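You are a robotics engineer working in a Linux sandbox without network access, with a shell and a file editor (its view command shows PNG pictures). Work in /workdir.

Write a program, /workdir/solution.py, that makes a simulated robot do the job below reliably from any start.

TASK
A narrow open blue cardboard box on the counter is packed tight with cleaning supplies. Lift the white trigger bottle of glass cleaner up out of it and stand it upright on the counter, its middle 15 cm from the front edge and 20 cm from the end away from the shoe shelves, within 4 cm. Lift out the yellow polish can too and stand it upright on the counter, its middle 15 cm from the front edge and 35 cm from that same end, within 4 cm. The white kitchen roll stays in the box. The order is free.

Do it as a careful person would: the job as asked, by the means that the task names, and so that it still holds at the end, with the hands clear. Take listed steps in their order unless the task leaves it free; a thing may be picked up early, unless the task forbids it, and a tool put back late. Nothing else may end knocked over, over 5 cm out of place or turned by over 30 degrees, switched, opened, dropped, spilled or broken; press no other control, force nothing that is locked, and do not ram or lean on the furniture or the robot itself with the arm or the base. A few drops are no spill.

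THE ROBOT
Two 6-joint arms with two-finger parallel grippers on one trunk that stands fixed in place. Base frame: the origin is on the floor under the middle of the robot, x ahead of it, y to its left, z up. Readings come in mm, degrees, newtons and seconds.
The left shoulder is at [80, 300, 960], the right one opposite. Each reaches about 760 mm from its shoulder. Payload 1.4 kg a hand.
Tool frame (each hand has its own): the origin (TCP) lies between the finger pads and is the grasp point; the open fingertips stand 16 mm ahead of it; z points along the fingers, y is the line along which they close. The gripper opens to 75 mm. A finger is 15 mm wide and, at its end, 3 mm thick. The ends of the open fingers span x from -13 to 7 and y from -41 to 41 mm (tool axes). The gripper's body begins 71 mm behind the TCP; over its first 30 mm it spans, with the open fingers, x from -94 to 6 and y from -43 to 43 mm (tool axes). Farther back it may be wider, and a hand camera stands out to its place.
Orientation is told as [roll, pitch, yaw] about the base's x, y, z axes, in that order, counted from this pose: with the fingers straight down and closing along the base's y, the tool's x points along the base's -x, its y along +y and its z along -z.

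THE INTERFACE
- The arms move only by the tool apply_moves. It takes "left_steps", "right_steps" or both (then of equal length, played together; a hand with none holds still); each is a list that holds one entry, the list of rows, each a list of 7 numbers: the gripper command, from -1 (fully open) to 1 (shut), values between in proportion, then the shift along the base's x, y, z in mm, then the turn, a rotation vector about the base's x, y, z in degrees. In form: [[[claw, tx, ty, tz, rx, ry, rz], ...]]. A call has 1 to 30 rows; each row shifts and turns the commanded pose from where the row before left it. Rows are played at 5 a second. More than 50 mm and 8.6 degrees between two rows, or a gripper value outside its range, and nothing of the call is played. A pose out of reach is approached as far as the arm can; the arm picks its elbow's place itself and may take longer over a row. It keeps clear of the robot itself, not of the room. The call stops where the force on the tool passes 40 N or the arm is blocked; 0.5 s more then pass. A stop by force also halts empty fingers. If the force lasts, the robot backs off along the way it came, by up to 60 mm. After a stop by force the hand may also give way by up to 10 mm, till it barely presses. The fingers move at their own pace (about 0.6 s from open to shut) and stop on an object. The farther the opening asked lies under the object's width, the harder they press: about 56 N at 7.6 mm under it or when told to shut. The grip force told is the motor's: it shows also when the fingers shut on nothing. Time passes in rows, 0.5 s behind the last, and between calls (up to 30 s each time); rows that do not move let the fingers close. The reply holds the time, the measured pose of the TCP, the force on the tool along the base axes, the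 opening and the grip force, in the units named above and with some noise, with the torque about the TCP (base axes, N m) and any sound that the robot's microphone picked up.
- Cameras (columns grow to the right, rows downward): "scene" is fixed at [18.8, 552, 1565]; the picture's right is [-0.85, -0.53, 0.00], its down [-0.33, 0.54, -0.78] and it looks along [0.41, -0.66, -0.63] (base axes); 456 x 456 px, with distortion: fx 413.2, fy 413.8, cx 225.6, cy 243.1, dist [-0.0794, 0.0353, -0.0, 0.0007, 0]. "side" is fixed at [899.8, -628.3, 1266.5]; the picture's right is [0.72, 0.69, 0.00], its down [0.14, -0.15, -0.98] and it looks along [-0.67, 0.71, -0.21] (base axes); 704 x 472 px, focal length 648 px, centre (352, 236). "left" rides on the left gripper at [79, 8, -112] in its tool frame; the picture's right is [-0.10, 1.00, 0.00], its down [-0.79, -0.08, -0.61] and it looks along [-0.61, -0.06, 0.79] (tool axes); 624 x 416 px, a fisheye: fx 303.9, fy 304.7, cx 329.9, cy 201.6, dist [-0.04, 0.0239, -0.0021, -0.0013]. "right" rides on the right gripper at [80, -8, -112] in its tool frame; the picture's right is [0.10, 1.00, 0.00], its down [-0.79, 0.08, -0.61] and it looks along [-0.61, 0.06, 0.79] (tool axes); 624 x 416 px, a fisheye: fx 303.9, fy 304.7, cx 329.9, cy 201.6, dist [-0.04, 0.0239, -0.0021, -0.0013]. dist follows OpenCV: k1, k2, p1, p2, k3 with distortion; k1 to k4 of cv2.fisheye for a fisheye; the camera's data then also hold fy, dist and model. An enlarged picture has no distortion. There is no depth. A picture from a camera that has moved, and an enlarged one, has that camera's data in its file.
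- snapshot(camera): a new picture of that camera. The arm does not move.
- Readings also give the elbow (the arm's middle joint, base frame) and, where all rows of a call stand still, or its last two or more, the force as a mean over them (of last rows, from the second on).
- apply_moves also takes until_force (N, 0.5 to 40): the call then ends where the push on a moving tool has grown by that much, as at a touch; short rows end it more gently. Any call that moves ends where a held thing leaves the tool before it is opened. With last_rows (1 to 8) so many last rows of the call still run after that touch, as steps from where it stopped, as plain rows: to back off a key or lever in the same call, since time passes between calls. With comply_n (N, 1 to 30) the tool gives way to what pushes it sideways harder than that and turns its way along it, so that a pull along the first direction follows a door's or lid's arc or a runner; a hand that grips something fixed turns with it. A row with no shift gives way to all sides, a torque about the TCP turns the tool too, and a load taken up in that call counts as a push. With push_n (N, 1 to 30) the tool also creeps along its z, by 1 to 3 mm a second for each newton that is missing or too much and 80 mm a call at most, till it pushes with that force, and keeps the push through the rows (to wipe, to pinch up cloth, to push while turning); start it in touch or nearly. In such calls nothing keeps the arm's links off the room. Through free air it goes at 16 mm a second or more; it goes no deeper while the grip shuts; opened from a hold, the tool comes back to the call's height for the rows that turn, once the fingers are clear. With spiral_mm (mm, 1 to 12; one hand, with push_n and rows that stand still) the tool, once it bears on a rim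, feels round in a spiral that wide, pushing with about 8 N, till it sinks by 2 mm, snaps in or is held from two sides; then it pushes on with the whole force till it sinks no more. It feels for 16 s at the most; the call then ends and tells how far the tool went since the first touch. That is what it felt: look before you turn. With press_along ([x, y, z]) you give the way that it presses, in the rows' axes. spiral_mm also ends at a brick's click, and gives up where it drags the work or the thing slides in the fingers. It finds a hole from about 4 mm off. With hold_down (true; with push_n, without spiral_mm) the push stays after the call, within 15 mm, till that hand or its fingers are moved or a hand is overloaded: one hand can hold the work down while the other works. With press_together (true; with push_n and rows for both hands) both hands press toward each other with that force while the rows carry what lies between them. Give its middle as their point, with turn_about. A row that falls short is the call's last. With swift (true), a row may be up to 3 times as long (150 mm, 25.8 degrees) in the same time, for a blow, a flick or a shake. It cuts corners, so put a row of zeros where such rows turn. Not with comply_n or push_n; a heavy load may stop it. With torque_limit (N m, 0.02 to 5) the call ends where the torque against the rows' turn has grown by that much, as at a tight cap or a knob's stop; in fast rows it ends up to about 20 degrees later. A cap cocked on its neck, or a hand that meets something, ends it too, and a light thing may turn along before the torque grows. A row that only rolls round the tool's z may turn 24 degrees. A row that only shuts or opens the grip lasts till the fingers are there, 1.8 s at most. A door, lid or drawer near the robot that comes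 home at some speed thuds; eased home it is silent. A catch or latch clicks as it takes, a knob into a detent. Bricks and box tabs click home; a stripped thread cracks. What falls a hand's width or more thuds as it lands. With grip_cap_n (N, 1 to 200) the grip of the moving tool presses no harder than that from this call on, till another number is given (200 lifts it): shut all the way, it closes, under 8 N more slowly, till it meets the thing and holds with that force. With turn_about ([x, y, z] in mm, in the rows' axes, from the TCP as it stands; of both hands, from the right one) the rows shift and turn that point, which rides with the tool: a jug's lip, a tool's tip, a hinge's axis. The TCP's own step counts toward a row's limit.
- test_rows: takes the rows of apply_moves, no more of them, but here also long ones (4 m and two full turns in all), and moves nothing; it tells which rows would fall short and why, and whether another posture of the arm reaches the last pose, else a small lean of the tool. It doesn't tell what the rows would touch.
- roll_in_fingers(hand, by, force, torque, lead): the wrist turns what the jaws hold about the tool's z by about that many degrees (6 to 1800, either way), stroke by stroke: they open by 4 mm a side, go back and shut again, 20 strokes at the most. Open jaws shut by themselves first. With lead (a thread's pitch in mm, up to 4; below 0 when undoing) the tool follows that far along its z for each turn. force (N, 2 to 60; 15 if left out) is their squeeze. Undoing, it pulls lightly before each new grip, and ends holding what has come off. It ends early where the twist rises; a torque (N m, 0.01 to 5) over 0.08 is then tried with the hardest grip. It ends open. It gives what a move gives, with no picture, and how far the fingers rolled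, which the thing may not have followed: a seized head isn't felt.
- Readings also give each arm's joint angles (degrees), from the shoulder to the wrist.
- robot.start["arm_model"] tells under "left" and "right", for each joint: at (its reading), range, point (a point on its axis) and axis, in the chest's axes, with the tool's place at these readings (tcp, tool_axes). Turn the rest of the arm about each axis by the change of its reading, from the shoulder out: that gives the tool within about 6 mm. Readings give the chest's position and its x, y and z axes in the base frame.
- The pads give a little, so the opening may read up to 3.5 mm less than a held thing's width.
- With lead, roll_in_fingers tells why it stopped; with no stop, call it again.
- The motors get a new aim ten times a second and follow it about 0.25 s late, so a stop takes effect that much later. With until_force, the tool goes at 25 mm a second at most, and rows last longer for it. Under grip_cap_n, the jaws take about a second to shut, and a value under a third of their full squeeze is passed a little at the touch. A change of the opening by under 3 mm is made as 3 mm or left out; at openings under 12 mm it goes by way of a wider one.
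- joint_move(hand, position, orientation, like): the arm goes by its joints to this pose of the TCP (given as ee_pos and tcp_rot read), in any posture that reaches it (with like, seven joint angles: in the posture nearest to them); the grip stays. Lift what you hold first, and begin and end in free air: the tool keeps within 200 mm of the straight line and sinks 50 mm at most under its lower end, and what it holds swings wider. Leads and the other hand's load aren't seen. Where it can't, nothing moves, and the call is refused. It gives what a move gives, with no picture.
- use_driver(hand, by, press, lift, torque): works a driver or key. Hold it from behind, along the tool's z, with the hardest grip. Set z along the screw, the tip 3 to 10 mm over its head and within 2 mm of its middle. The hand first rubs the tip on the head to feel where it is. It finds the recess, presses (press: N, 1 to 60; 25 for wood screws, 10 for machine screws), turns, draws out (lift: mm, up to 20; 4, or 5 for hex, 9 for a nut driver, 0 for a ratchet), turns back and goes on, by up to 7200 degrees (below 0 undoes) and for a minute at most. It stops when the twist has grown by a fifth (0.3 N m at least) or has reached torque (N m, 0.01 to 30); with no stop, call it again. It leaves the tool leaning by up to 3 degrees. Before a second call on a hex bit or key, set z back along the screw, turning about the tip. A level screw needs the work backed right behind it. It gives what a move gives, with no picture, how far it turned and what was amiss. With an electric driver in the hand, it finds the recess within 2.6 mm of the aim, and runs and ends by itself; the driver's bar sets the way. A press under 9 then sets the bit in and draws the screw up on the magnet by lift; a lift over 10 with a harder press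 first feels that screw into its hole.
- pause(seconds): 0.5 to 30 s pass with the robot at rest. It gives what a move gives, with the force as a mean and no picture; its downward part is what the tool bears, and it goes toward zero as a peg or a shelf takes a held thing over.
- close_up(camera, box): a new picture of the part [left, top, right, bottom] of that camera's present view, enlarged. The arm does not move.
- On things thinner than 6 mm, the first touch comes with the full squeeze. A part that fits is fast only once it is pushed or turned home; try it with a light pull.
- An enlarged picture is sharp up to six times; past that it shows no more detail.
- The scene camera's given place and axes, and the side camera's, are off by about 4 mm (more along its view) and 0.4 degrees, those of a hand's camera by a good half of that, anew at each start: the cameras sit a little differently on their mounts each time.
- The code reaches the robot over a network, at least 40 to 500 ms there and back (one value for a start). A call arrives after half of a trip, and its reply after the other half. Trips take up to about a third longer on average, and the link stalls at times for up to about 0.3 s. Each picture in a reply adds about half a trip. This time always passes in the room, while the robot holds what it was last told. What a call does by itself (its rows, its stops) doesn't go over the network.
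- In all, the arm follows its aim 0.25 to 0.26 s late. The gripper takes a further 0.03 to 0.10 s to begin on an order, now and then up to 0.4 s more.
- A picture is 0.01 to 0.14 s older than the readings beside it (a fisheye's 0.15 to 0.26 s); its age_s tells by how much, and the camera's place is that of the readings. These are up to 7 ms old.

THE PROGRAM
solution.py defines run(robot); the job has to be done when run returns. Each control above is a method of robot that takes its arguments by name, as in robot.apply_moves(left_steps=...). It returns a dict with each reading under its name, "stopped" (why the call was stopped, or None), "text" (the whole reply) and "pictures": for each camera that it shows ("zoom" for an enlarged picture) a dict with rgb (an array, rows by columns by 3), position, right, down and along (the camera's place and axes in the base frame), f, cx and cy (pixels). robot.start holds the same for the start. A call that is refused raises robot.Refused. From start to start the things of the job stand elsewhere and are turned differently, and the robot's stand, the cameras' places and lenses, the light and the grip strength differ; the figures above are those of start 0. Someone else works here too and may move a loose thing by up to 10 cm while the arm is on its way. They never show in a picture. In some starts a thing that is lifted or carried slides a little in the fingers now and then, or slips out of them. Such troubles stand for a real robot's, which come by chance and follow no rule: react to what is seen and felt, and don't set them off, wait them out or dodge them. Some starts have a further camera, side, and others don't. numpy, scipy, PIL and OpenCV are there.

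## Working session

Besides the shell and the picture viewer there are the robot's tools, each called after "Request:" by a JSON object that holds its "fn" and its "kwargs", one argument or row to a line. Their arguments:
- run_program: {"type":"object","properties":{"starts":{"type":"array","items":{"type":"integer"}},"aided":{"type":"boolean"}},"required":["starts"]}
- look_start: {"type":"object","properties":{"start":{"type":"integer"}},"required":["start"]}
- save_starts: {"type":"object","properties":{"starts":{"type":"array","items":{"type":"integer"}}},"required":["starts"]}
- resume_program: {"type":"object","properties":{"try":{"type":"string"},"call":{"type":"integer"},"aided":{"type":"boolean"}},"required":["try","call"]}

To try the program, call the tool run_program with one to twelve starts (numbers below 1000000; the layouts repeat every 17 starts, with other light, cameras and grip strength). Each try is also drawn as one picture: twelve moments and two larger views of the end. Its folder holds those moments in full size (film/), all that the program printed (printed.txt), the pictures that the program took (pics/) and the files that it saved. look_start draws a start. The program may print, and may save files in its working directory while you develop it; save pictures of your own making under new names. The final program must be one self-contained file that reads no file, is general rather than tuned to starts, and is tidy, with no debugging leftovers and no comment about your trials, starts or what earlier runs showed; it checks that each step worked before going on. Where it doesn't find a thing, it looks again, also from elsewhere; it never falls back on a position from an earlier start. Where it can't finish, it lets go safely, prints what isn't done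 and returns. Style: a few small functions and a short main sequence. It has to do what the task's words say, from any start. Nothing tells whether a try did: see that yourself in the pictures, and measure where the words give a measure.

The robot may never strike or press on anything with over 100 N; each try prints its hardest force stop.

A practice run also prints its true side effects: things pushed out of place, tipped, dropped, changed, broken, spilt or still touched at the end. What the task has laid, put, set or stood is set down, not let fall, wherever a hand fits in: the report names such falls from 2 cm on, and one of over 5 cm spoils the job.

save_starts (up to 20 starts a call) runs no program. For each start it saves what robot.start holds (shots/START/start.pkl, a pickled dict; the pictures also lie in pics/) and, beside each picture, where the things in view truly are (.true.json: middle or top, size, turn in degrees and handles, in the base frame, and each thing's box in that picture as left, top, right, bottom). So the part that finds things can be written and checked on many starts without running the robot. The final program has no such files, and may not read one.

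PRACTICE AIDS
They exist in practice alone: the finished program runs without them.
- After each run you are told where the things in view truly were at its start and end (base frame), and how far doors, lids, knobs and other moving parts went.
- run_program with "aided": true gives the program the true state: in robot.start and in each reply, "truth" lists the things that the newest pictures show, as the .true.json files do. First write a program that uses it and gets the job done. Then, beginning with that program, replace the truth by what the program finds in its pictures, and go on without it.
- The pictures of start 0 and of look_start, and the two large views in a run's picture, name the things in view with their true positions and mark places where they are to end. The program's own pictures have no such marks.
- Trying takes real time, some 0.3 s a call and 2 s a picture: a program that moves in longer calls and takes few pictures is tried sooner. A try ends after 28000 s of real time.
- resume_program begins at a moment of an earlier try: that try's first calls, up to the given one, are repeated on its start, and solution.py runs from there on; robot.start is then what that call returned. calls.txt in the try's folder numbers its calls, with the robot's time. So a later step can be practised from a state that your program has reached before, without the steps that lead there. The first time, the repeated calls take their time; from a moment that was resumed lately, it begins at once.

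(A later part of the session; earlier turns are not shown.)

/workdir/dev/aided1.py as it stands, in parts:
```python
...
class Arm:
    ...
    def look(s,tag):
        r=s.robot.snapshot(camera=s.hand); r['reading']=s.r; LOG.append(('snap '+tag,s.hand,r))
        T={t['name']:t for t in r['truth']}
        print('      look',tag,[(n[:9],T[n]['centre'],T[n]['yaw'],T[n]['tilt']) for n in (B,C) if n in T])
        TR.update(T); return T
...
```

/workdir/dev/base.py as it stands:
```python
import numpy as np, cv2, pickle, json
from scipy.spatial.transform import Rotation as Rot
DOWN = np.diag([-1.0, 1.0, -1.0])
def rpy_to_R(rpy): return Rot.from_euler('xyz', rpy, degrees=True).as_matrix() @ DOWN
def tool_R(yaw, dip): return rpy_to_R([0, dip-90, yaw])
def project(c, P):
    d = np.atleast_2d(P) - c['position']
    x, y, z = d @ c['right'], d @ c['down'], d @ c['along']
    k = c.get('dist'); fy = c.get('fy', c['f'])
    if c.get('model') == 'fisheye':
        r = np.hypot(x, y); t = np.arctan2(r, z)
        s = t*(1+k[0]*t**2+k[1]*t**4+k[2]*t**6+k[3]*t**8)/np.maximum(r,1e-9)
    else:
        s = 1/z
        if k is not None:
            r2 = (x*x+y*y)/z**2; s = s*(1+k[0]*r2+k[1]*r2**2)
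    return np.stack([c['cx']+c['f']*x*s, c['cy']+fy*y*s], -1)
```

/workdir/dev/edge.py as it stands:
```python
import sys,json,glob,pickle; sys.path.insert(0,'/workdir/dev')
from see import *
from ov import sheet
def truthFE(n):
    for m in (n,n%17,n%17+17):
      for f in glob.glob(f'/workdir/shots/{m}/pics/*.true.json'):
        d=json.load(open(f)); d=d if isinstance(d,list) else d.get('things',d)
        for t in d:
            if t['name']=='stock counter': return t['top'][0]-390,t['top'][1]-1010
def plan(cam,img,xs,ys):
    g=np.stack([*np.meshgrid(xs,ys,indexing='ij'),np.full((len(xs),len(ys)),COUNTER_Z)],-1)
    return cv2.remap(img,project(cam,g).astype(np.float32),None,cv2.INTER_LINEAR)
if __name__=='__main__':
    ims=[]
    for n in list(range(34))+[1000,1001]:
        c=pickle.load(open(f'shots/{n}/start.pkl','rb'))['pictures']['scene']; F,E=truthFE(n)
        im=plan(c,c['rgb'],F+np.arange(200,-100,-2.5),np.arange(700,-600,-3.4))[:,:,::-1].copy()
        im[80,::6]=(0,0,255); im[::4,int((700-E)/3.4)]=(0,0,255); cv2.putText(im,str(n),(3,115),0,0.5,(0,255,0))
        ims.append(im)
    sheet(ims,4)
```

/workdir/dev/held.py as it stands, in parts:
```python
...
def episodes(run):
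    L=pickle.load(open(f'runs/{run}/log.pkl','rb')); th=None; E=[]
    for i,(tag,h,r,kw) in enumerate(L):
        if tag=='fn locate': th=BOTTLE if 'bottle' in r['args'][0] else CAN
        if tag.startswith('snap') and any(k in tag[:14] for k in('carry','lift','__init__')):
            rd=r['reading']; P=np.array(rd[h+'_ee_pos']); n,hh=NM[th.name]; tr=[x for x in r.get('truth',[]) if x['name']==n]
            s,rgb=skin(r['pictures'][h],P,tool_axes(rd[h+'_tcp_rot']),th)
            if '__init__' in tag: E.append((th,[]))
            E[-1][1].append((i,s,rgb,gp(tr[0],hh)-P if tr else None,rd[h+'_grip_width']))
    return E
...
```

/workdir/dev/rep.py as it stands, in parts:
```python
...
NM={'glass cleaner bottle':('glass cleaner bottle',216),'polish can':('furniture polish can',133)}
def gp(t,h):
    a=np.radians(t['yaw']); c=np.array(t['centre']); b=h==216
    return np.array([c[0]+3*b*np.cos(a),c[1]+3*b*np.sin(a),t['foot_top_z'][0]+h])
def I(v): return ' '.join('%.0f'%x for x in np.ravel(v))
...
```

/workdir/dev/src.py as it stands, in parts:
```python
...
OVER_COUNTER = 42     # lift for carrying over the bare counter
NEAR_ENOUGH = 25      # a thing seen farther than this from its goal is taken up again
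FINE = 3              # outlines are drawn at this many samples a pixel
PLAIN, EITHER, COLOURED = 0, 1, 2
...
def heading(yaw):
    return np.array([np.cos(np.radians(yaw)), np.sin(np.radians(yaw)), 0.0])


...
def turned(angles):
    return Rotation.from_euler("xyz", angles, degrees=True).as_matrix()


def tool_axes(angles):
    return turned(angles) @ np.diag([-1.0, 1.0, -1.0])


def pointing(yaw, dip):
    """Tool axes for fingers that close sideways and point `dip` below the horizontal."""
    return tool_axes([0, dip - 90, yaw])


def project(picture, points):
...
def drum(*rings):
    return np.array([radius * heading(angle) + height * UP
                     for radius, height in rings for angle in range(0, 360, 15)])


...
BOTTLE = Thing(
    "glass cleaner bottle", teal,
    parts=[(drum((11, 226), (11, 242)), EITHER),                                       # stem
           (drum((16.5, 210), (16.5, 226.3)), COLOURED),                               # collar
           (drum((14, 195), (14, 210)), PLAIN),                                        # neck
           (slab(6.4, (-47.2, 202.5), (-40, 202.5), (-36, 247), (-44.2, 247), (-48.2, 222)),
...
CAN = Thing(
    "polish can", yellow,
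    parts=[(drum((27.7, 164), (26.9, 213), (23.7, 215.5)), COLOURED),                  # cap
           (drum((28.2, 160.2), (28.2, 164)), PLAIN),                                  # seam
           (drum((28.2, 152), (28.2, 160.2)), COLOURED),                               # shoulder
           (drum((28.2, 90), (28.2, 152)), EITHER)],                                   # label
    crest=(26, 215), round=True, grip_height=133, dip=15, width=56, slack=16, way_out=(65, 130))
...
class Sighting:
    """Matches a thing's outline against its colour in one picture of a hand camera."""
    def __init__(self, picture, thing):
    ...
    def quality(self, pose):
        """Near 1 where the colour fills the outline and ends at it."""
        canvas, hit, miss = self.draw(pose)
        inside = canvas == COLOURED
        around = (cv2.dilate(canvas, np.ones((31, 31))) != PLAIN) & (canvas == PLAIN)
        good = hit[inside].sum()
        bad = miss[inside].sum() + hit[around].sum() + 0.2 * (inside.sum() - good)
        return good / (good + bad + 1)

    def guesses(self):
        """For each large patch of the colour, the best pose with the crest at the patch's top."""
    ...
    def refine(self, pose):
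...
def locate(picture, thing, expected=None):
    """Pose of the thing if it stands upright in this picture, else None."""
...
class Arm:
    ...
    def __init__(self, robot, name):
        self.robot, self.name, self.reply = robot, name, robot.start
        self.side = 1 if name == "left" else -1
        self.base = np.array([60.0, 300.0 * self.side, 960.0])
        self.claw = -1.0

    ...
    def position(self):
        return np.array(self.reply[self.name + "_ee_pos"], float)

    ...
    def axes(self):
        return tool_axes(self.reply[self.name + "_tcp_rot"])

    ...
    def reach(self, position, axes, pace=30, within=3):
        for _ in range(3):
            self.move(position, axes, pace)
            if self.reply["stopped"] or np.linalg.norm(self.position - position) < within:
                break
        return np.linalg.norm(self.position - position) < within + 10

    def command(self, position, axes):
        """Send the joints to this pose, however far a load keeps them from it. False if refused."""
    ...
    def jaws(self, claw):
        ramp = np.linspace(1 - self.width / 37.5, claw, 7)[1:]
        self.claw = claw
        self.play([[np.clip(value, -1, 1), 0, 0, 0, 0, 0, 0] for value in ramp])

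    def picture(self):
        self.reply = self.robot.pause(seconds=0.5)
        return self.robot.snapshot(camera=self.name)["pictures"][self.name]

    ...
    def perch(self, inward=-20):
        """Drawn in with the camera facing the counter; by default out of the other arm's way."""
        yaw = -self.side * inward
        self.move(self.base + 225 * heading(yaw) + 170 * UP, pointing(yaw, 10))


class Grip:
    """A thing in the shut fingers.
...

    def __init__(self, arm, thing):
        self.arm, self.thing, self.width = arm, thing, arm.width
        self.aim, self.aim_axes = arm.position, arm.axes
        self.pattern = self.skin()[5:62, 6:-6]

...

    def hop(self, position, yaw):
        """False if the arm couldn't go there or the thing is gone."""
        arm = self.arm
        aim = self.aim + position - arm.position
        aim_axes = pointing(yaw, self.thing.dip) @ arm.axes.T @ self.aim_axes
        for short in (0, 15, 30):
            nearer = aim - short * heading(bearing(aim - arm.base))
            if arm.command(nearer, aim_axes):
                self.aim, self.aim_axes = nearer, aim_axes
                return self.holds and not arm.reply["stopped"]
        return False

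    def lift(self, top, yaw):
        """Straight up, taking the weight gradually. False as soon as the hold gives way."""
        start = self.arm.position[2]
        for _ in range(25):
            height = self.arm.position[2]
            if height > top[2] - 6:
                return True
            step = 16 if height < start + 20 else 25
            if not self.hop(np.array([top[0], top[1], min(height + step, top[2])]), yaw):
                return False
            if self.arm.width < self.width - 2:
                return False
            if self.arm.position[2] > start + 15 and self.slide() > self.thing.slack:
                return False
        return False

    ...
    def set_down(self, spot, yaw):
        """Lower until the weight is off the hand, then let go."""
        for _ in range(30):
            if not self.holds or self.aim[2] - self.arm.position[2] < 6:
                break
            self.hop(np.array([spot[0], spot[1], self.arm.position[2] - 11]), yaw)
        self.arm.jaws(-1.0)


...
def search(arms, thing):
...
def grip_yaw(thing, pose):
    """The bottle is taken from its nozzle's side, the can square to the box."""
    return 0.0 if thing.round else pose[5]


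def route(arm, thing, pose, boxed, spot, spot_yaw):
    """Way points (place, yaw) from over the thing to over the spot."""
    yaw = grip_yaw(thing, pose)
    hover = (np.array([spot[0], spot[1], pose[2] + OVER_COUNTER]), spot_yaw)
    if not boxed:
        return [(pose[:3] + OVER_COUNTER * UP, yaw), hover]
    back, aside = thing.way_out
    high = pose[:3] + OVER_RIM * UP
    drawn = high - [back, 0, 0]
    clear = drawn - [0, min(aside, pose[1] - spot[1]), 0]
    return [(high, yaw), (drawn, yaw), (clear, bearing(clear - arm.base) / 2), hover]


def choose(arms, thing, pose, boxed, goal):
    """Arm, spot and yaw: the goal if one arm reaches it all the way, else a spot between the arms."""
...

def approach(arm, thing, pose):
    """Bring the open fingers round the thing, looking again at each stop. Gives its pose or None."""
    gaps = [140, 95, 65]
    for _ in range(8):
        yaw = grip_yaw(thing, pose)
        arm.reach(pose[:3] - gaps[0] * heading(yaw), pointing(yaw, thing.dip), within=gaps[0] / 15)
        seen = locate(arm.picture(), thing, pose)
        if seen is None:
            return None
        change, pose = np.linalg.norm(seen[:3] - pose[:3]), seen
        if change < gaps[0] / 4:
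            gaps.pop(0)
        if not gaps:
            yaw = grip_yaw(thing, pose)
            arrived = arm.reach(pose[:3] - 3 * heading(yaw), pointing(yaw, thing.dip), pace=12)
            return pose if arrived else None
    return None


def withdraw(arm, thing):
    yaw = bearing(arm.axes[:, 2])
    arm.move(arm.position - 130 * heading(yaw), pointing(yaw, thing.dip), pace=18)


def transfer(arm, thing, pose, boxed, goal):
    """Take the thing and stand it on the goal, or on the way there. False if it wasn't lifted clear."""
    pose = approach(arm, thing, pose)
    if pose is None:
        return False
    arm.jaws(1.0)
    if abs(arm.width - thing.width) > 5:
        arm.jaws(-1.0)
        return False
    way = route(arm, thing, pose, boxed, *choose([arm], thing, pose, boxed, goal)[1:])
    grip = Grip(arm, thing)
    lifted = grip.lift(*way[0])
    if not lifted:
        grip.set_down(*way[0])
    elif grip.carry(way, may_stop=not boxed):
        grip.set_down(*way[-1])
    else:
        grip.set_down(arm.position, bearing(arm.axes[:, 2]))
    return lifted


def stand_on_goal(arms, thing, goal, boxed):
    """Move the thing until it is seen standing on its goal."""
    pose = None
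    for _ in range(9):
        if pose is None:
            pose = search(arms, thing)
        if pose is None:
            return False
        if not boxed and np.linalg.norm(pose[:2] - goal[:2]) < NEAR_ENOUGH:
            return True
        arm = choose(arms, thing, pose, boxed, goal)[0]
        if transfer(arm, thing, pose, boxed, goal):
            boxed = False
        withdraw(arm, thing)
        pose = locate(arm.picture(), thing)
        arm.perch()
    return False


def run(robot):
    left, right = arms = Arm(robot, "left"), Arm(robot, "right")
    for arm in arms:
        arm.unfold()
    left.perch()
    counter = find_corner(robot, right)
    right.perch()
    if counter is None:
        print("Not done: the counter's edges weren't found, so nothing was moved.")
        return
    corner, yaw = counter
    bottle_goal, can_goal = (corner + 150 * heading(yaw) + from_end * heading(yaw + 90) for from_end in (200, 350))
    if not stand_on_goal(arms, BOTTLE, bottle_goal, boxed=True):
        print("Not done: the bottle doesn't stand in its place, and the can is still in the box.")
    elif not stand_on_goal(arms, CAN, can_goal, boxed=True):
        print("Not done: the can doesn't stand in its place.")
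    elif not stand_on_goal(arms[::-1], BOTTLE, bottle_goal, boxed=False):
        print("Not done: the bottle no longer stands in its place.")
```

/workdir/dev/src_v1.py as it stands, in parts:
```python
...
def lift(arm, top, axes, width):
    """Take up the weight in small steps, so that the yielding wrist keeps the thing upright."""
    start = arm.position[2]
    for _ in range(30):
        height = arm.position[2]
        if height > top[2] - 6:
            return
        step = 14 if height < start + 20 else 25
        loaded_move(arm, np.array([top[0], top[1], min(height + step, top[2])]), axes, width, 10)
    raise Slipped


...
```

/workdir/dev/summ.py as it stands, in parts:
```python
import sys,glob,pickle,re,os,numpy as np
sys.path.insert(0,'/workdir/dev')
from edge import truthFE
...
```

View /workdir/runs/021_start3/film.png

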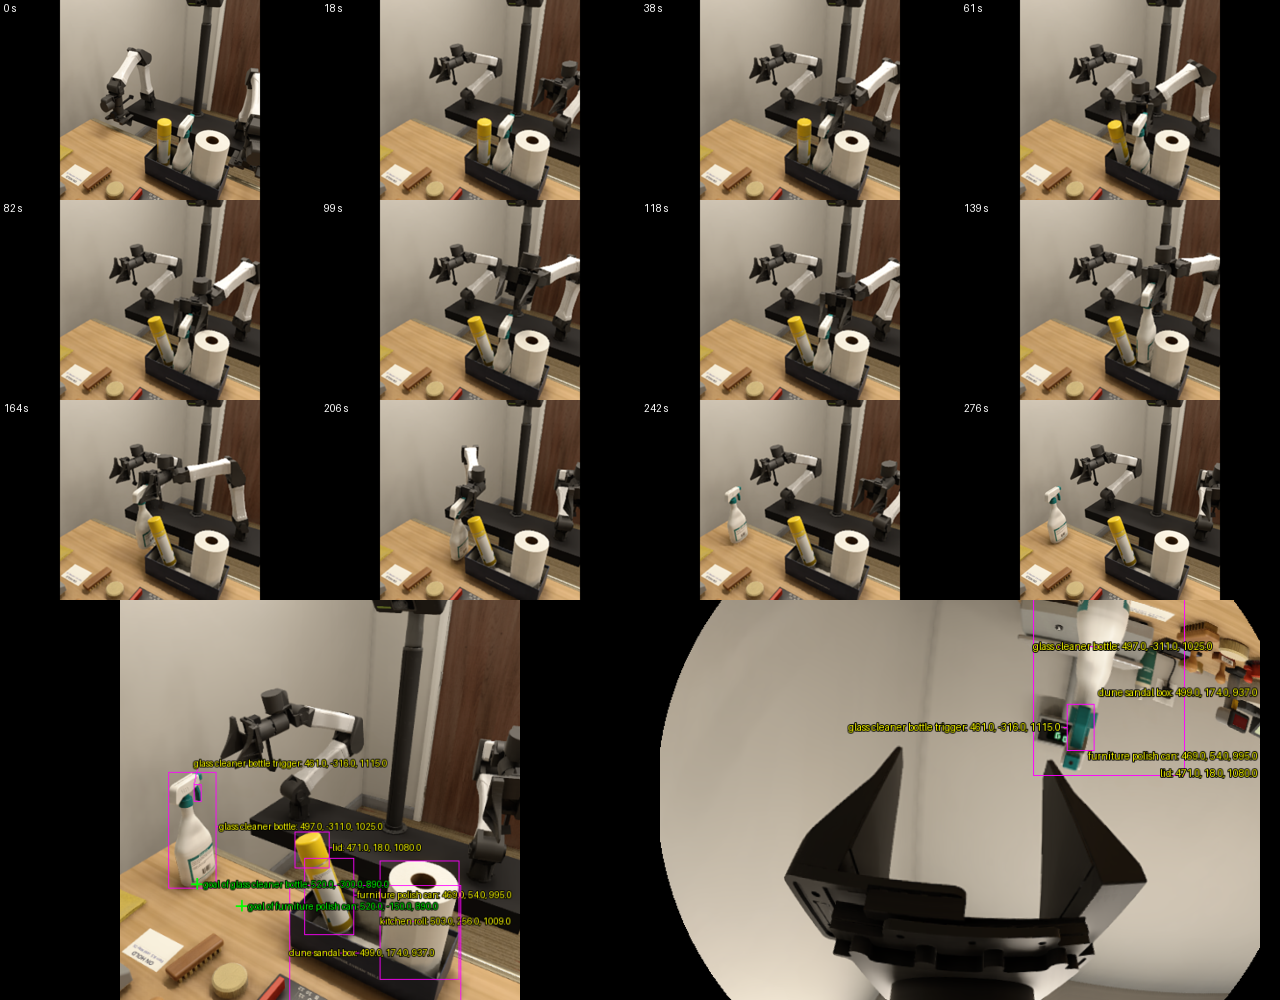

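```bash
cd /workdir; python - <<'EOF'
import pickle,sys,numpy as np
sys.path.insert(0,'dev')
from rep import *
L=pickle.load(open('/workdir/runs/021_start4/log.pkl','rb')); TR={}
for i,(tag,h,r,kw) in enumerate(L):
    if r.get('truth'): TR.update({x['name']:x for x in r['truth']})
    if tag[:4] in('jaws','lift','set_') and (i<160 or 230<i<262):
        b=TR['glass cleaner bottle']
        print(i,tag[:4],h[0],I(r[h+'_ee_pos']),'lag',I(np.array(kw['position'])-r[h+'_ee_pos']) if 'position' in kw else '','w',r[h+'_grip_width'],'g',r[h+'_grasp_force'],'|',I(b['centre']),'y',b['yaw'],'t',b['tilt'],I(TR['dune sandal box']['centre'][:1]))
EOF
```

```text
28 jaws l 448 251 1131 lag  w 32.2 g 51.3 | 448 250 1029 y 0.0 t 0 450
31 lift l 452 249 1133 lag 0 1 14 w 32.2 g 52.1 | 448 250 1030 y 0.0 t 3 450
32 lift l 452 251 1147 lag 0 1 16 w 32.9 g 0.1 | 446 251 1030 y 0.0 t 3 450
35 set_ l 451 255 1150 lag 1 -6 3 w 23.9 g 52.0 | 447 252 1030 y 1.0 t 3 450
36 jaws l 452 249 1152 lag  w 74.8 g 0.2 | 446 255 1030 y -5.0 t 3 450
54 jaws l 441 251 1131 lag  w 32.3 g 51.2 | 441 251 1029 y -5.0 t 0 450
57 lift l 446 251 1132 lag -1 0 15 w 32.3 g 51.2 | 444 251 1030 y -5.0 t 2 450
58 lift l 445 250 1134 lag -2 1 29 w 32.3 g 51.2 | 440 251 1031 y -5.0 t 3 443
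59 lift l 445 251 1134 lag -2 1 44 w 32.3 g 51.6 | 440 251 1031 y -6.0 t 3 443
60 lift l 445 251 1135 lag -3 2 60 w 32.3 g 50.8 | 440 252 1031 y -6.0 t 3 442
61 lift l 445 251 1136 lag -3 2 75 w 32.3 g 51.9 | 439 252 1032 y -5.0 t 4 441
62 lift l 446 252 1142 lag -5 2 85 w 32.3 g 51.4 | 441 252 1037 y -5.0 t 3 441
63 lift l 447 252 1153 lag -7 1 90 w 32.2 g 51.4 | 444 253 1048 y -5.0 t 2 441
66 lift l 448 252 1183 lag -10 1 85 w 32.2 g 50.9 | 447 252 1077 y -5.0 t 1 441
69 lift l 443 251 1258 lag -8 1 35 w 25.4 g 0.1 | 433 241 1031 y -4.0 t 5 441
70 set_ l 435 253 1287 lag 2 -0 -5 w 0.0 g 35.9 | 443 262 1030 y -6.0 t 6 442
71 jaws l 435 253 1285 lag  w 75.0 g 0.1 | 444 247 1029 y -6.0 t 0 442
93 jaws l 444 248 1133 lag  w 32.0 g 51.6 | 444 247 1029 y -6.0 t 0 442
96 lift l 447 246 1134 lag 1 0 14 w 32.0 g 51.9 | 444 247 1030 y -6.0 t 2 442
97 lift l 449 248 1154 lag 0 -1 11 w 25.0 g 14.3 | 443 247 1030 y -5.0 t 2 442
98 set_ l 449 250 1153 lag -0 -4 0 w 23.9 g 51.8 | 444 249 1030 y -5.0 t 2 442
99 jaws l 448 246 1154 lag  w 74.8 g 0.1 | 444 252 1030 y -11.0 t 3 442
118 jaws l 440 249 1132 lag  w 32.2 g 51.6 | 440 250 1029 y -10.0 t 1 442
121 lift l 441 249 1134 lag 1 -2 14 w 32.0 g 52.0 | 437 250 1030 y -10.0 t 2 441
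122 lift l 443 248 1152 lag -0 -2 13 w 32.8 g 0.0 | 436 250 1031 y -10.0 t 3 439
125 set_ l 442 251 1151 lag -1 -7 2 w 23.9 g 49.7 | 436 250 1030 y -11.0 t 3 439
126 jaws l 441 244 1155 lag  w 74.9 g 0.0 | 436 252 1031 y -16.0 t 3 439
145 jaws l 429 248 1131 lag  w 32.3 g 51.5 | 430 249 1029 y -17.0 t 1 439
148 lift l 434 248 1133 lag -2 -1 15 w 32.3 g 51.6 | 432 249 1030 y -17.0 t 2 438
149 lift l 433 247 1134 lag -3 -1 29 w 32.3 g 51.3 | 428 250 1031 y -17.0 t 3 431
150 lift l 433 247 1135 lag -3 -2 45 w 32.3 g 51.3 | 428 250 1031 y -17.0 t 4 430
151 lift l 433 247 1136 lag -4 -2 60 w 32.3 g 51.0 | 428 250 1031 y -17.0 t 4 430
152 lift l 433 247 1136 lag -5 -3 75 w 32.3 g 51.4 | 428 250 1032 y -17.0 t 4 430
153 lift l 434 245 1146 lag -7 -1 81 w 32.3 g 51.6 | 429 246 1041 y -17.0 t 3 430
154 lift l 434 246 1162 lag -9 0 82 w 32.3 g 51.1 | 432 246 1056 y -17.0 t 1 430
157 lift l 433 247 1192 lag -10 0 77 w 32.3 g 51.0 | 434 247 1086 y -17.0 t 0 430
232 jaws r 449 -57 1126 lag  w 32.9 g 50.4 | 456 -61 1026 y 4.0 t 1 430
235 lift r 449 -57 1128 lag 2 -3 14 w 32.9 g 50.1 | 453 -64 1027 y 4.0 t 4 430
236 lift r 452 -56 1148 lag 1 -6 11 w 23.9 g 52.1 | 457 -69 1027 y 1.0 t 7 430
237 set_ r 451 -58 1147 lag 1 -8 -0 w 23.9 g 51.5 | 456 -70 1027 y 0.0 t 6 430
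238 jaws r 452 -65 1146 lag  w 75.0 g 0.1 | 456 -85 1026 y -1.0 t 1 430
255 jaws r 448 -80 1125 lag  w 45.8 g 52.1 | 457 -82 1026 y 23.0 t 4 430
256 jaws r 448 -80 1125 lag  w 75.0 g 0.1 | 456 -90 1025 y 13.0 t 0 430
```

```bash
cd /workdir; cat > dev/look.py <<'EOF'
import sys,pickle; sys.path.insert(0,'/workdir/dev')
from src import *
ims=[]
for a in sys.argv[1:]:
    run,i=a.split(':'); i=int(i); L=pickle.load(open(f'runs/{run}/log.pkl','rb'))
    th=BOTTLE if 'bottle' in L[i][2]['args'][0] else CAN; pic=L[i-1][2]['pictures'][L[i-1][1]]; s=Sighting(pic,th)
    im=pic['rgb'].copy(); p=L[i][2]['out']
    if p is not None:
        ax=turned(p[3:]); foot=p[:3]-th.grip_height*ax[:,2]
        for pts,k in th.parts: cv2.polylines(im,[cv2.convexHull(project(pic,foot+pts@ax.T).astype(np.int32))],True,(255,0,255),1)
    ims.append(np.hstack([im,np.repeat(s.mask[...,None]*255,3,2).astype(np.uint8)])[::-1,::-1])
cv2.imwrite('my/look.png',cv2.resize(np.vstack(ims)[...,::-1],None,fx=.8,fy=.8))
EOF
python dev/look.py 021_start5:239 021_start5:252 021_start4:389 021_start3:45
```

```text
(no output)
```

View /workdir/my/look.png

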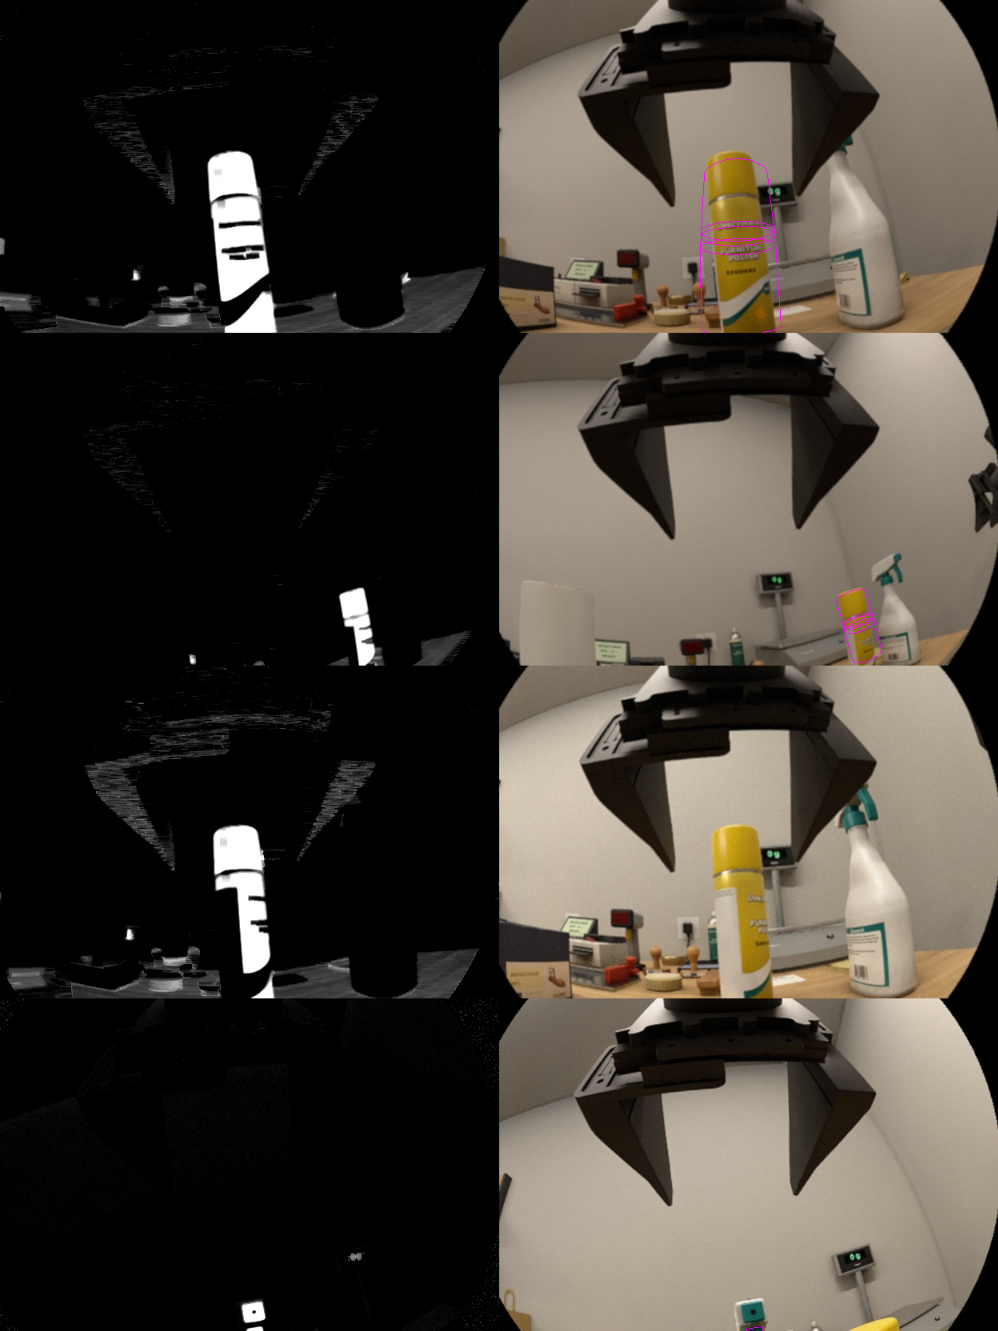

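```bash
cd /workdir; python - <<'EOF'
import pickle,sys,numpy as np,cv2
sys.path.insert(0,'dev')
from rep import *
L=pickle.load(open('/workdir/runs/021_start4/log.pkl','rb')); TR={}
for i,(tag,h,r,kw) in enumerate(L):
    if r.get('truth'): TR.update({x['name']:x for x in r['truth']})
    if 250<i<260 and not tag.startswith(('fn','snap')):
        b=TR['glass cleaner bottle']
        print(i,tag[:8],h[0],I(r[h+'_ee_pos']),r[h+'_tcp_rot'],'w',r[h+'_grip_width'],'|',I(b['centre']),'y',b['yaw'],'t',b['tilt'],list(r['pictures']))
ims=[L[252][2]['pictures']['right']['rgb'],L[254][2]['pictures'].get('right',L[252][2]['pictures']['right'])['rgb'],L[255][2]['pictures'].get('right',L[252][2]['pictures']['right'])['rgb']]
cv2.imwrite('my/look.png',cv2.resize(np.hstack([i[::-1,::-1,::-1] for i in ims]),None,fx=.7,fy=.7))
EOF
```

```text
251 reach<ap r 384 -79 1118 [-23.8, -88.8, 22.1] w 75.0 | 454 -84 1025 y -1.0 t 0 []
254 reach<ap r 446 -80 1124 [1.5, -88.9, -3.3] w 75.0 | 454 -84 1025 y -1.0 t 0 []
255 jaws<tra r 448 -80 1125 [33.6, -88.8, -35.4] w 45.8 | 457 -82 1026 y 23.0 t 4 []
256 jaws<tra r 448 -80 1125 [22.3, -89.0, -24.1] w 75.0 | 456 -90 1025 y 13.0 t 0 []
258 withdraw r 320 -73 1125 [27.5, -88.7, -29.1] w 75.0 | 456 -90 1025 y 13.0 t 0 []
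```

View /workdir/my/look.png

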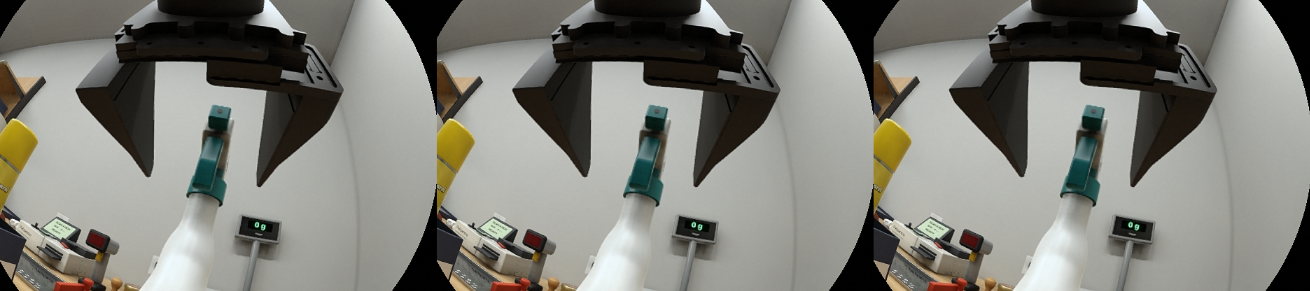

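```bash
cd /workdir; cp dev/src.py dev/src_v2.py; python - <<'EOF'
s=open('/workdir/dev/src.py').read()
def rep(a,b,n=1):
    global s
    assert s.count(a)==n,(a,s.count(a))
    s=s.replace(a,b)
rep('''def pointing(yaw, dip):
    """Tool axes for fingers that close sideways and point `dip` below the horizontal."""
    return tool_axes([0, dip - 90, yaw])''','''def pointing(yaw, dip, roll=0):
    """Tool axes for fingers that close sideways and point `dip` below the horizontal."""
    return turned([roll, 0, yaw]) @ tool_axes([0, dip - 90, 0])''')
rep("(drum((28.2, 90), (28.2, 152)), EITHER)],                                   # label","(drum((28.2, 0), (28.2, 152)), EITHER)],                                    # label")
rep('''        inside = canvas == COLOURED
''','''        inside = canvas == COLOURED
        if inside[[0, -1]].any() or inside[:, [0, -1]].any():  # cut off by the picture's border
            return 0.0
''')
rep('''    def __init__(self, arm, thing):
        self.arm, self.thing, self.width = arm, thing, arm.width
        self.aim, self.aim_axes = arm.position, arm.axes
''','''    def __init__(self, arm, thing, roll):
        self.arm, self.thing, self.roll, self.width = arm, thing, roll, arm.width
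        self.aim, self.aim_axes = arm.position, arm.axes
''')
rep('''    def hop(self, position, yaw):
        """False if the arm couldn't go there or the thing is gone."""
        arm = self.arm
        aim = self.aim + position - arm.position
        aim_axes = pointing(yaw, self.thing.dip) @ arm.axes.T @ self.aim_axes
''','''    def hop(self, position, yaw, standing=False):
        """False if the arm couldn't go there or the thing is gone."""
        arm = self.arm
        shift = position - arm.position
        # While the thing stands, the rise only bends the arm, and the wrist with it.
        dip = self.thing.dip - standing * WRIST_BEND * shift[2]
        aim = self.aim + shift
        aim_axes = pointing(yaw, dip, self.roll) @ arm.axes.T @ self.aim_axes
''')
rep('''            step = 16 if height < start + 20 else 25
            if not self.hop(np.array([top[0], top[1], min(height + step, top[2])]), yaw):
''','''            step = 14 if height < start + 20 else 25
            if not self.hop(np.array([top[0], top[1], min(height + step, top[2])]), yaw, height < start + 7):
''')
rep('''        """Lower until the weight is off the hand, then let go."""
        for _ in range(30):
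            if not self.holds or self.aim[2] - self.arm.position[2] < 6:
                break
            self.hop(np.array([spot[0], spot[1], self.arm.position[2] - 11]), yaw)
        self.arm.jaws(-1.0)
''','''        """Lower until the weight is off the hand, relax the arm and let go."""
        arm, standing = self.arm, False
        for _ in range(30):
            height = arm.position[2]
            if not self.holds or self.aim[2] - height < 6:
                break
            self.hop(np.array([spot[0], spot[1], height - 11]), yaw, standing)
            standing = arm.position[2] > height - 3
        arm.command(arm.position, arm.axes)
        arm.jaws(-1.0)
''')
rep('''FINE = 3 ''','''WRIST_BEND = 0.16     # degrees that the hand tips for each mm that a load bends the arm
FINE = 3 ''')
rep('''def route(''','''def grip_roll(thing, pose):
    """The thing stands upright, so the lean that is seen is the error in the hand's own roll."""
    return -np.degrees(np.arcsin(turned(pose[3:])[:, 2] @ heading(grip_yaw(thing, pose) + 90)))


def route(''')
a=s.index('def approach('); b=s.index('def withdraw(')
s=s[:a]+'''def approach(arm, thing, pose):
    """Bring the open fingers round the thing, looking again at each stop. Gives its pose or None."""
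    def stop_at(gap, **manner):
        yaw = grip_yaw(thing, pose)
        return arm.reach(pose[:3] - gap * heading(yaw), pointing(yaw, thing.dip, grip_roll(thing, pose)), **manner)

    stage = 0
    for _ in range(9):
        stop_at(GAPS[stage], within=GAPS[stage] / 15)
        seen = locate(arm.picture(), thing, pose)
        if seen is None:
            return None
        agrees = np.linalg.norm(seen[:3] - pose[:3]) < GAPS[stage] / 4
        stage, pose = stage + 1 if agrees else 0, seen
        if stage == len(GAPS):
            return pose if stop_at(3, pace=12) else None
    return None


'''+s[b:]
rep('''NEAR_ENOUGH = 25      # a thing seen farther than this from its goal is taken up again
''','''GAPS = (140, 95, 65)  # the hand stops and looks this far before a thing
''')
rep('''    way = route(arm, thing, pose, boxed, *choose([arm], thing, pose, boxed, goal)[1:])
    grip = Grip(arm, thing)
''','''    pose[:3] = arm.position
    way = route(arm, thing, pose, boxed, *choose([arm], thing, pose, boxed, goal)[1:])
    grip = Grip(arm, thing, grip_roll(thing, pose))
''')
a=s.index('def stand_on_goal('); b=s.index('def run(')
s=s[:a]+'''def stand_on_goal(arms, thing, goal, boxed, within):
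    """Move the thing until it is seen standing within this distance of its goal."""
    pose = None
    for _ in range(16):
        if pose is None:
            pose = search(arms, thing)
        if pose is None:
            return False
        if not boxed and np.linalg.norm(pose[:2] - goal[:2]) < within:
            return True
        arm = choose(arms, thing, pose, boxed, goal)[0]
        moved = transfer(arm, thing, pose, boxed, goal)
        withdraw(arm, thing)
        pose = locate(arm.picture(), thing) if moved else None
        boxed = boxed and not moved
        arm.perch()
    return False


'''+s[b:]
rep("bottle_goal, boxed=True)","bottle_goal, boxed=True, within=22)")
rep("can_goal, boxed=True)","can_goal, boxed=True, within=22)")
rep("bottle_goal, boxed=False)","bottle_goal, boxed=False, within=35)")
open('/workdir/dev/src.py','w').write(s)
EOF
cat > dev/reloc.py <<'EOF'
"""re-run locate on all logged pictures and compare with truth"""
import sys,pickle,glob; sys.path.insert(0,'/workdir/dev')
from src import *
from rep import gp,NM,I
from multiprocessing import Pool
def one(d):
    L=pickle.load(open(d+'/log.pkl','rb')); out=[]; TR={}
    for i,(tag,h,r,kw) in enumerate(L):
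        if r.get('truth'): TR.update({x['name']:x for x in r['truth']})
        if tag=='fn locate':
            th=BOTTLE if 'bottle' in r['args'][0] else CAN; pic=L[i-1][2]['pictures'][L[i-1][1]]; n,hh=NM[th.name]
            p=locate(pic,th); o=r['out']; t=gp(TR[n],hh) if n in TR else None
            ch=(p is None)!=(o is None) or (p is not None and np.linalg.norm(p[:3]-o[:3])>6)
            big=p is None or (t is not None and np.linalg.norm((p[:3]-t)[:2])>30)
            if ch or big: out.append(f"{d[5:]} {i} {L[i-1][0][5:12]} {n[:3]} old {None if o is None else I(o[:3]-t)} new {None if p is None else I(p[:3]-t)+' a '+I(p[3:5])} tilt {TR[n]['tilt']}")
    return out
if __name__=='__main__':
    with Pool(8) as P:
        for o in P.map(one,[d for a in sys.argv[1:] for d in sorted(glob.glob(f'runs/{a}_start*'))]): 
            for l in o: print(l)
EOF
nproc; time python dev/reloc.py 020 021
```

```text
2
020_start12 240 approac fur old -14 -2 4 new -27 -1 -2 a 3 6 tilt 0
020_start12 281  fur old -17 -0 4 new -9 -0 6 a 3 0 tilt 0
020_start9 167 search fur old -9 0 32 new -3 -5 34 a 6 -4 tilt 0
020_start9 172 approac fur old -17 -19 17 new None tilt 0
020_start9 179 approac fur old -12 -13 24 new None tilt 0
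020_start9 194  fur old -19 -19 18 new -12 -19 20 a -1 -4 tilt 0
020_start9 202 approac fur old -12 -15 22 new None tilt 0
020_start9 205 approac fur old -14 -13 23 new None tilt 0
020_start9 264  fur old -32 -17 17 new None tilt 0
021_start0 25 approac gla old 3 -1 6 new 88 -11 45 a 9 -10 tilt 0
021_start0 155 search fur old -9 15 -3 new 4 3 -2 a 2 2 tilt 0
021_start3 45  gla old 107 4 -18 new None tilt 0
021_start3 51 approac gla old None new None tilt 5
021_start3 55  gla old 32 16 11 new 32 16 11 a -4 -1 tilt 0
021_start3 88  gla old 16 1 14 new None tilt 0
021_start3 241 search fur old None new None tilt 23
021_start3 245 search fur old None new None tilt 23
021_start3 249 search fur old None new None tilt 23
021_start3 253 search fur old None new None tilt 23
021_start3 257 search fur old None new None tilt 23
021_start3 261 search fur old None new None tilt 23
021_start4 75  gla old None new None tilt 0
021_start4 323 approac fur old -4 -9 10 new 191 -35 12 a -0 1 tilt 0
021_start4 326 approac fur old 4 -5 15 new 144 -25 20 a -0 5 tilt 0
021_start4 329 approac fur old -2 -3 13 new None tilt 0
021_start4 389  fur old None new -4 -10 7 a -2 1 tilt 0
021_start4 393 search fur old -8 -3 8 new None tilt 0
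021_start5 239  fur old -73 2 -52 new 3 -4 -9 a -2 3 tilt 0
021_start5 244 approac fur old None new -34 -2 -32 a 1 14 tilt 0
021_start5 248  fur old None new -17 20 -33 a 1 11 tilt 0
021_start5 252 search fur old -55 27 -17 new None tilt 0
021_start5 257 approac fur old None new -15 -2 -21 a -1 10 tilt 0
021_start5 261  fur old None new None tilt 0
021_start5 265 search fur old -41 10 -16 new None tilt 0
021_start5 270 approac fur old None new -4 -5 -16 a -1 7 tilt 0
021_start5 274  fur old None new None tilt 0
021_start5 278 search fur old -56 25 -17 new -17 -17 -14 a -6 3 tilt 0
021_start5 283 approac fur old None new -15 -3 -21 a -1 9 tilt 0
021_start5 287  fur old None new None tilt 0
021_start5 291 search fur old -36 6 -15 new None tilt 0
021_start5 296 approac fur old None new -2 -5 -15 a -1 6 tilt 0
021_start5 300  fur old None new None tilt 0
021_start5 304 search fur old -77 42 -17 new -19 -17 -13 a -6 3 tilt 0
021_start5 309 approac fur old None new -26 1 -26 a -0 12 tilt 0
021_start5 313  fur old None new None tilt 0
021_start5 317 search fur old -52 24 -16 new -17 -14 -13 a -6 3 tilt 0
021_start5 322 approac fur old None new -14 -3 -20 a -1 9 tilt 0
021_start5 326  fur old None new None tilt 0
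021_start5 330 search fur old -39 7 -16 new None tilt 0
021_start5 335 approac fur old -34 -6 -34 new -7 -5 -17 a -1 8 tilt 0
021_start5 338 approac fur old None new -6 -1 -16 a -0 8 tilt 0
021_start5 342  fur old None new -26 1 -31 a -0 12 tilt 0
021_start6 114 approac gla old 23 -1 -11 new None tilt 0
021_start6 163 search fur old None new None tilt 0
021_start6 167 search fur old 8 4 -48 new 12 8 -48 a 1 6 tilt 0
021_start6 176 approac fur old 20 2 -26 new None tilt 0
021_start6 180 approac fur old 19 2 -25 new None tilt 0
021_start6 241  fur old 12 6 -26 new None tilt 0
021_start7 168 search fur old None new None tilt 0
021_start7 172 search fur old 1 2 -36 new None tilt 0
021_start7 177 approac fur old 15 1 -9 new None tilt 0
021_start7 186 approac fur old 11 3 -8 new None tilt 0
021_start7 247  fur old -12 4 -14 new 5 3 -7 a -3 3 tilt 0
real	1m5.647s
user	1m50.974s
sys	0m2.428s
```

```bash
cd /workdir; cat > dev/look.py <<'EOF'
import sys,pickle; sys.path.insert(0,'/workdir/dev')
from src import *
ims=[]
for a in sys.argv[1:]:
    run,i=a.split(':'); i=int(i); L=pickle.load(open(f'runs/{run}/log.pkl','rb'))
    th=BOTTLE if 'bottle' in L[i][2]['args'][0] else CAN; pic=L[i-1][2]['pictures'][L[i-1][1]]; s=Sighting(pic,th)
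    im=pic['rgb'].copy(); G=sorted(s.guesses(),key=s.quality)[-2:]; R=[s.refine(g) for g in G]
    print(a,[(np.round(p).astype(int).tolist(),round(float(s.quality(g)),2),round(float(s.quality(p)),2)) for g,p in zip(G,R)])
    for p in R:
        ax=turned(p[3:]); foot=p[:3]-th.grip_height*ax[:,2]
        for pts,k in th.parts: cv2.polylines(im,[cv2.convexHull(project(pic,foot+pts@ax.T).astype(np.int32))],True,(255,0,255),1)
    ims.append(np.hstack([im,np.repeat(s.mask[...,None]*255,3,2).astype(np.uint8)])[::-1,::-1])
ims+=[0*ims[0]]*(len(ims)%2)
cv2.imwrite('my/look.png',cv2.resize(np.vstack([np.hstack(ims[i:i+2]) for i in range(0,len(ims),2)])[...,::-1],None,fx=.6,fy=.6,interpolation=cv2.INTER_AREA))
EOF
python dev/look.py 020_start9:172 020_start9:179 021_start4:323 021_start4:393 021_start5:261 021_start5:244 021_start6:163 021_start7:168 021_start7:177 021_start0:25
```

```text
020_start9:172 [([234, 45, 1011, 20, 73, -7], 0.55, 0.0), ([253, 81, 1017, -7, 73, -7], 0.75, 0.0)]
020_start9:179 [([1134, 257, 889, -1, 98, 11], 0.12, 0.0), ([302, 94, 1034, -22, 66, -4], 0.78, 0.0)]
021_start4:323 [([634, 139, 1039, 0, 1, -4], 0.67, 0.75), ([407, 168, 1047, 0, 34, -4], 0.76, 0.8)]
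021_start4:393 [([1077, 97, 977, -14, -60, -9], 0.14, 0.3), ([208, 191, 1061, 4, 93, -51], 0.56, 0.0)]
021_start5:261 [([448, -73, 980, 3, 22, -3], 0.71, 0.76)]
021_start5:244 [([486, -96, 991, 1, 14, -4], 0.68, 0.79)]
021_start6:163 [([562, 180, 982, 8, -19, -14], 0.78, 0.86)]
021_start7:168 [([657, 240, 910, 41, 10, -8], 0.0, 0.0), ([487, 186, 1012, -2, 43, -15], 0.74, 0.83)]
021_start7:177 [([378, 186, 1004, 2, 72, -2], 0.75, 0.0)]
021_start0:25 [([588, 26, 1155, 9, -10, -15], 0.52, 0.64), ([587, 26, 1155, 10, -10, -15], 0.54, 0.63)]
```

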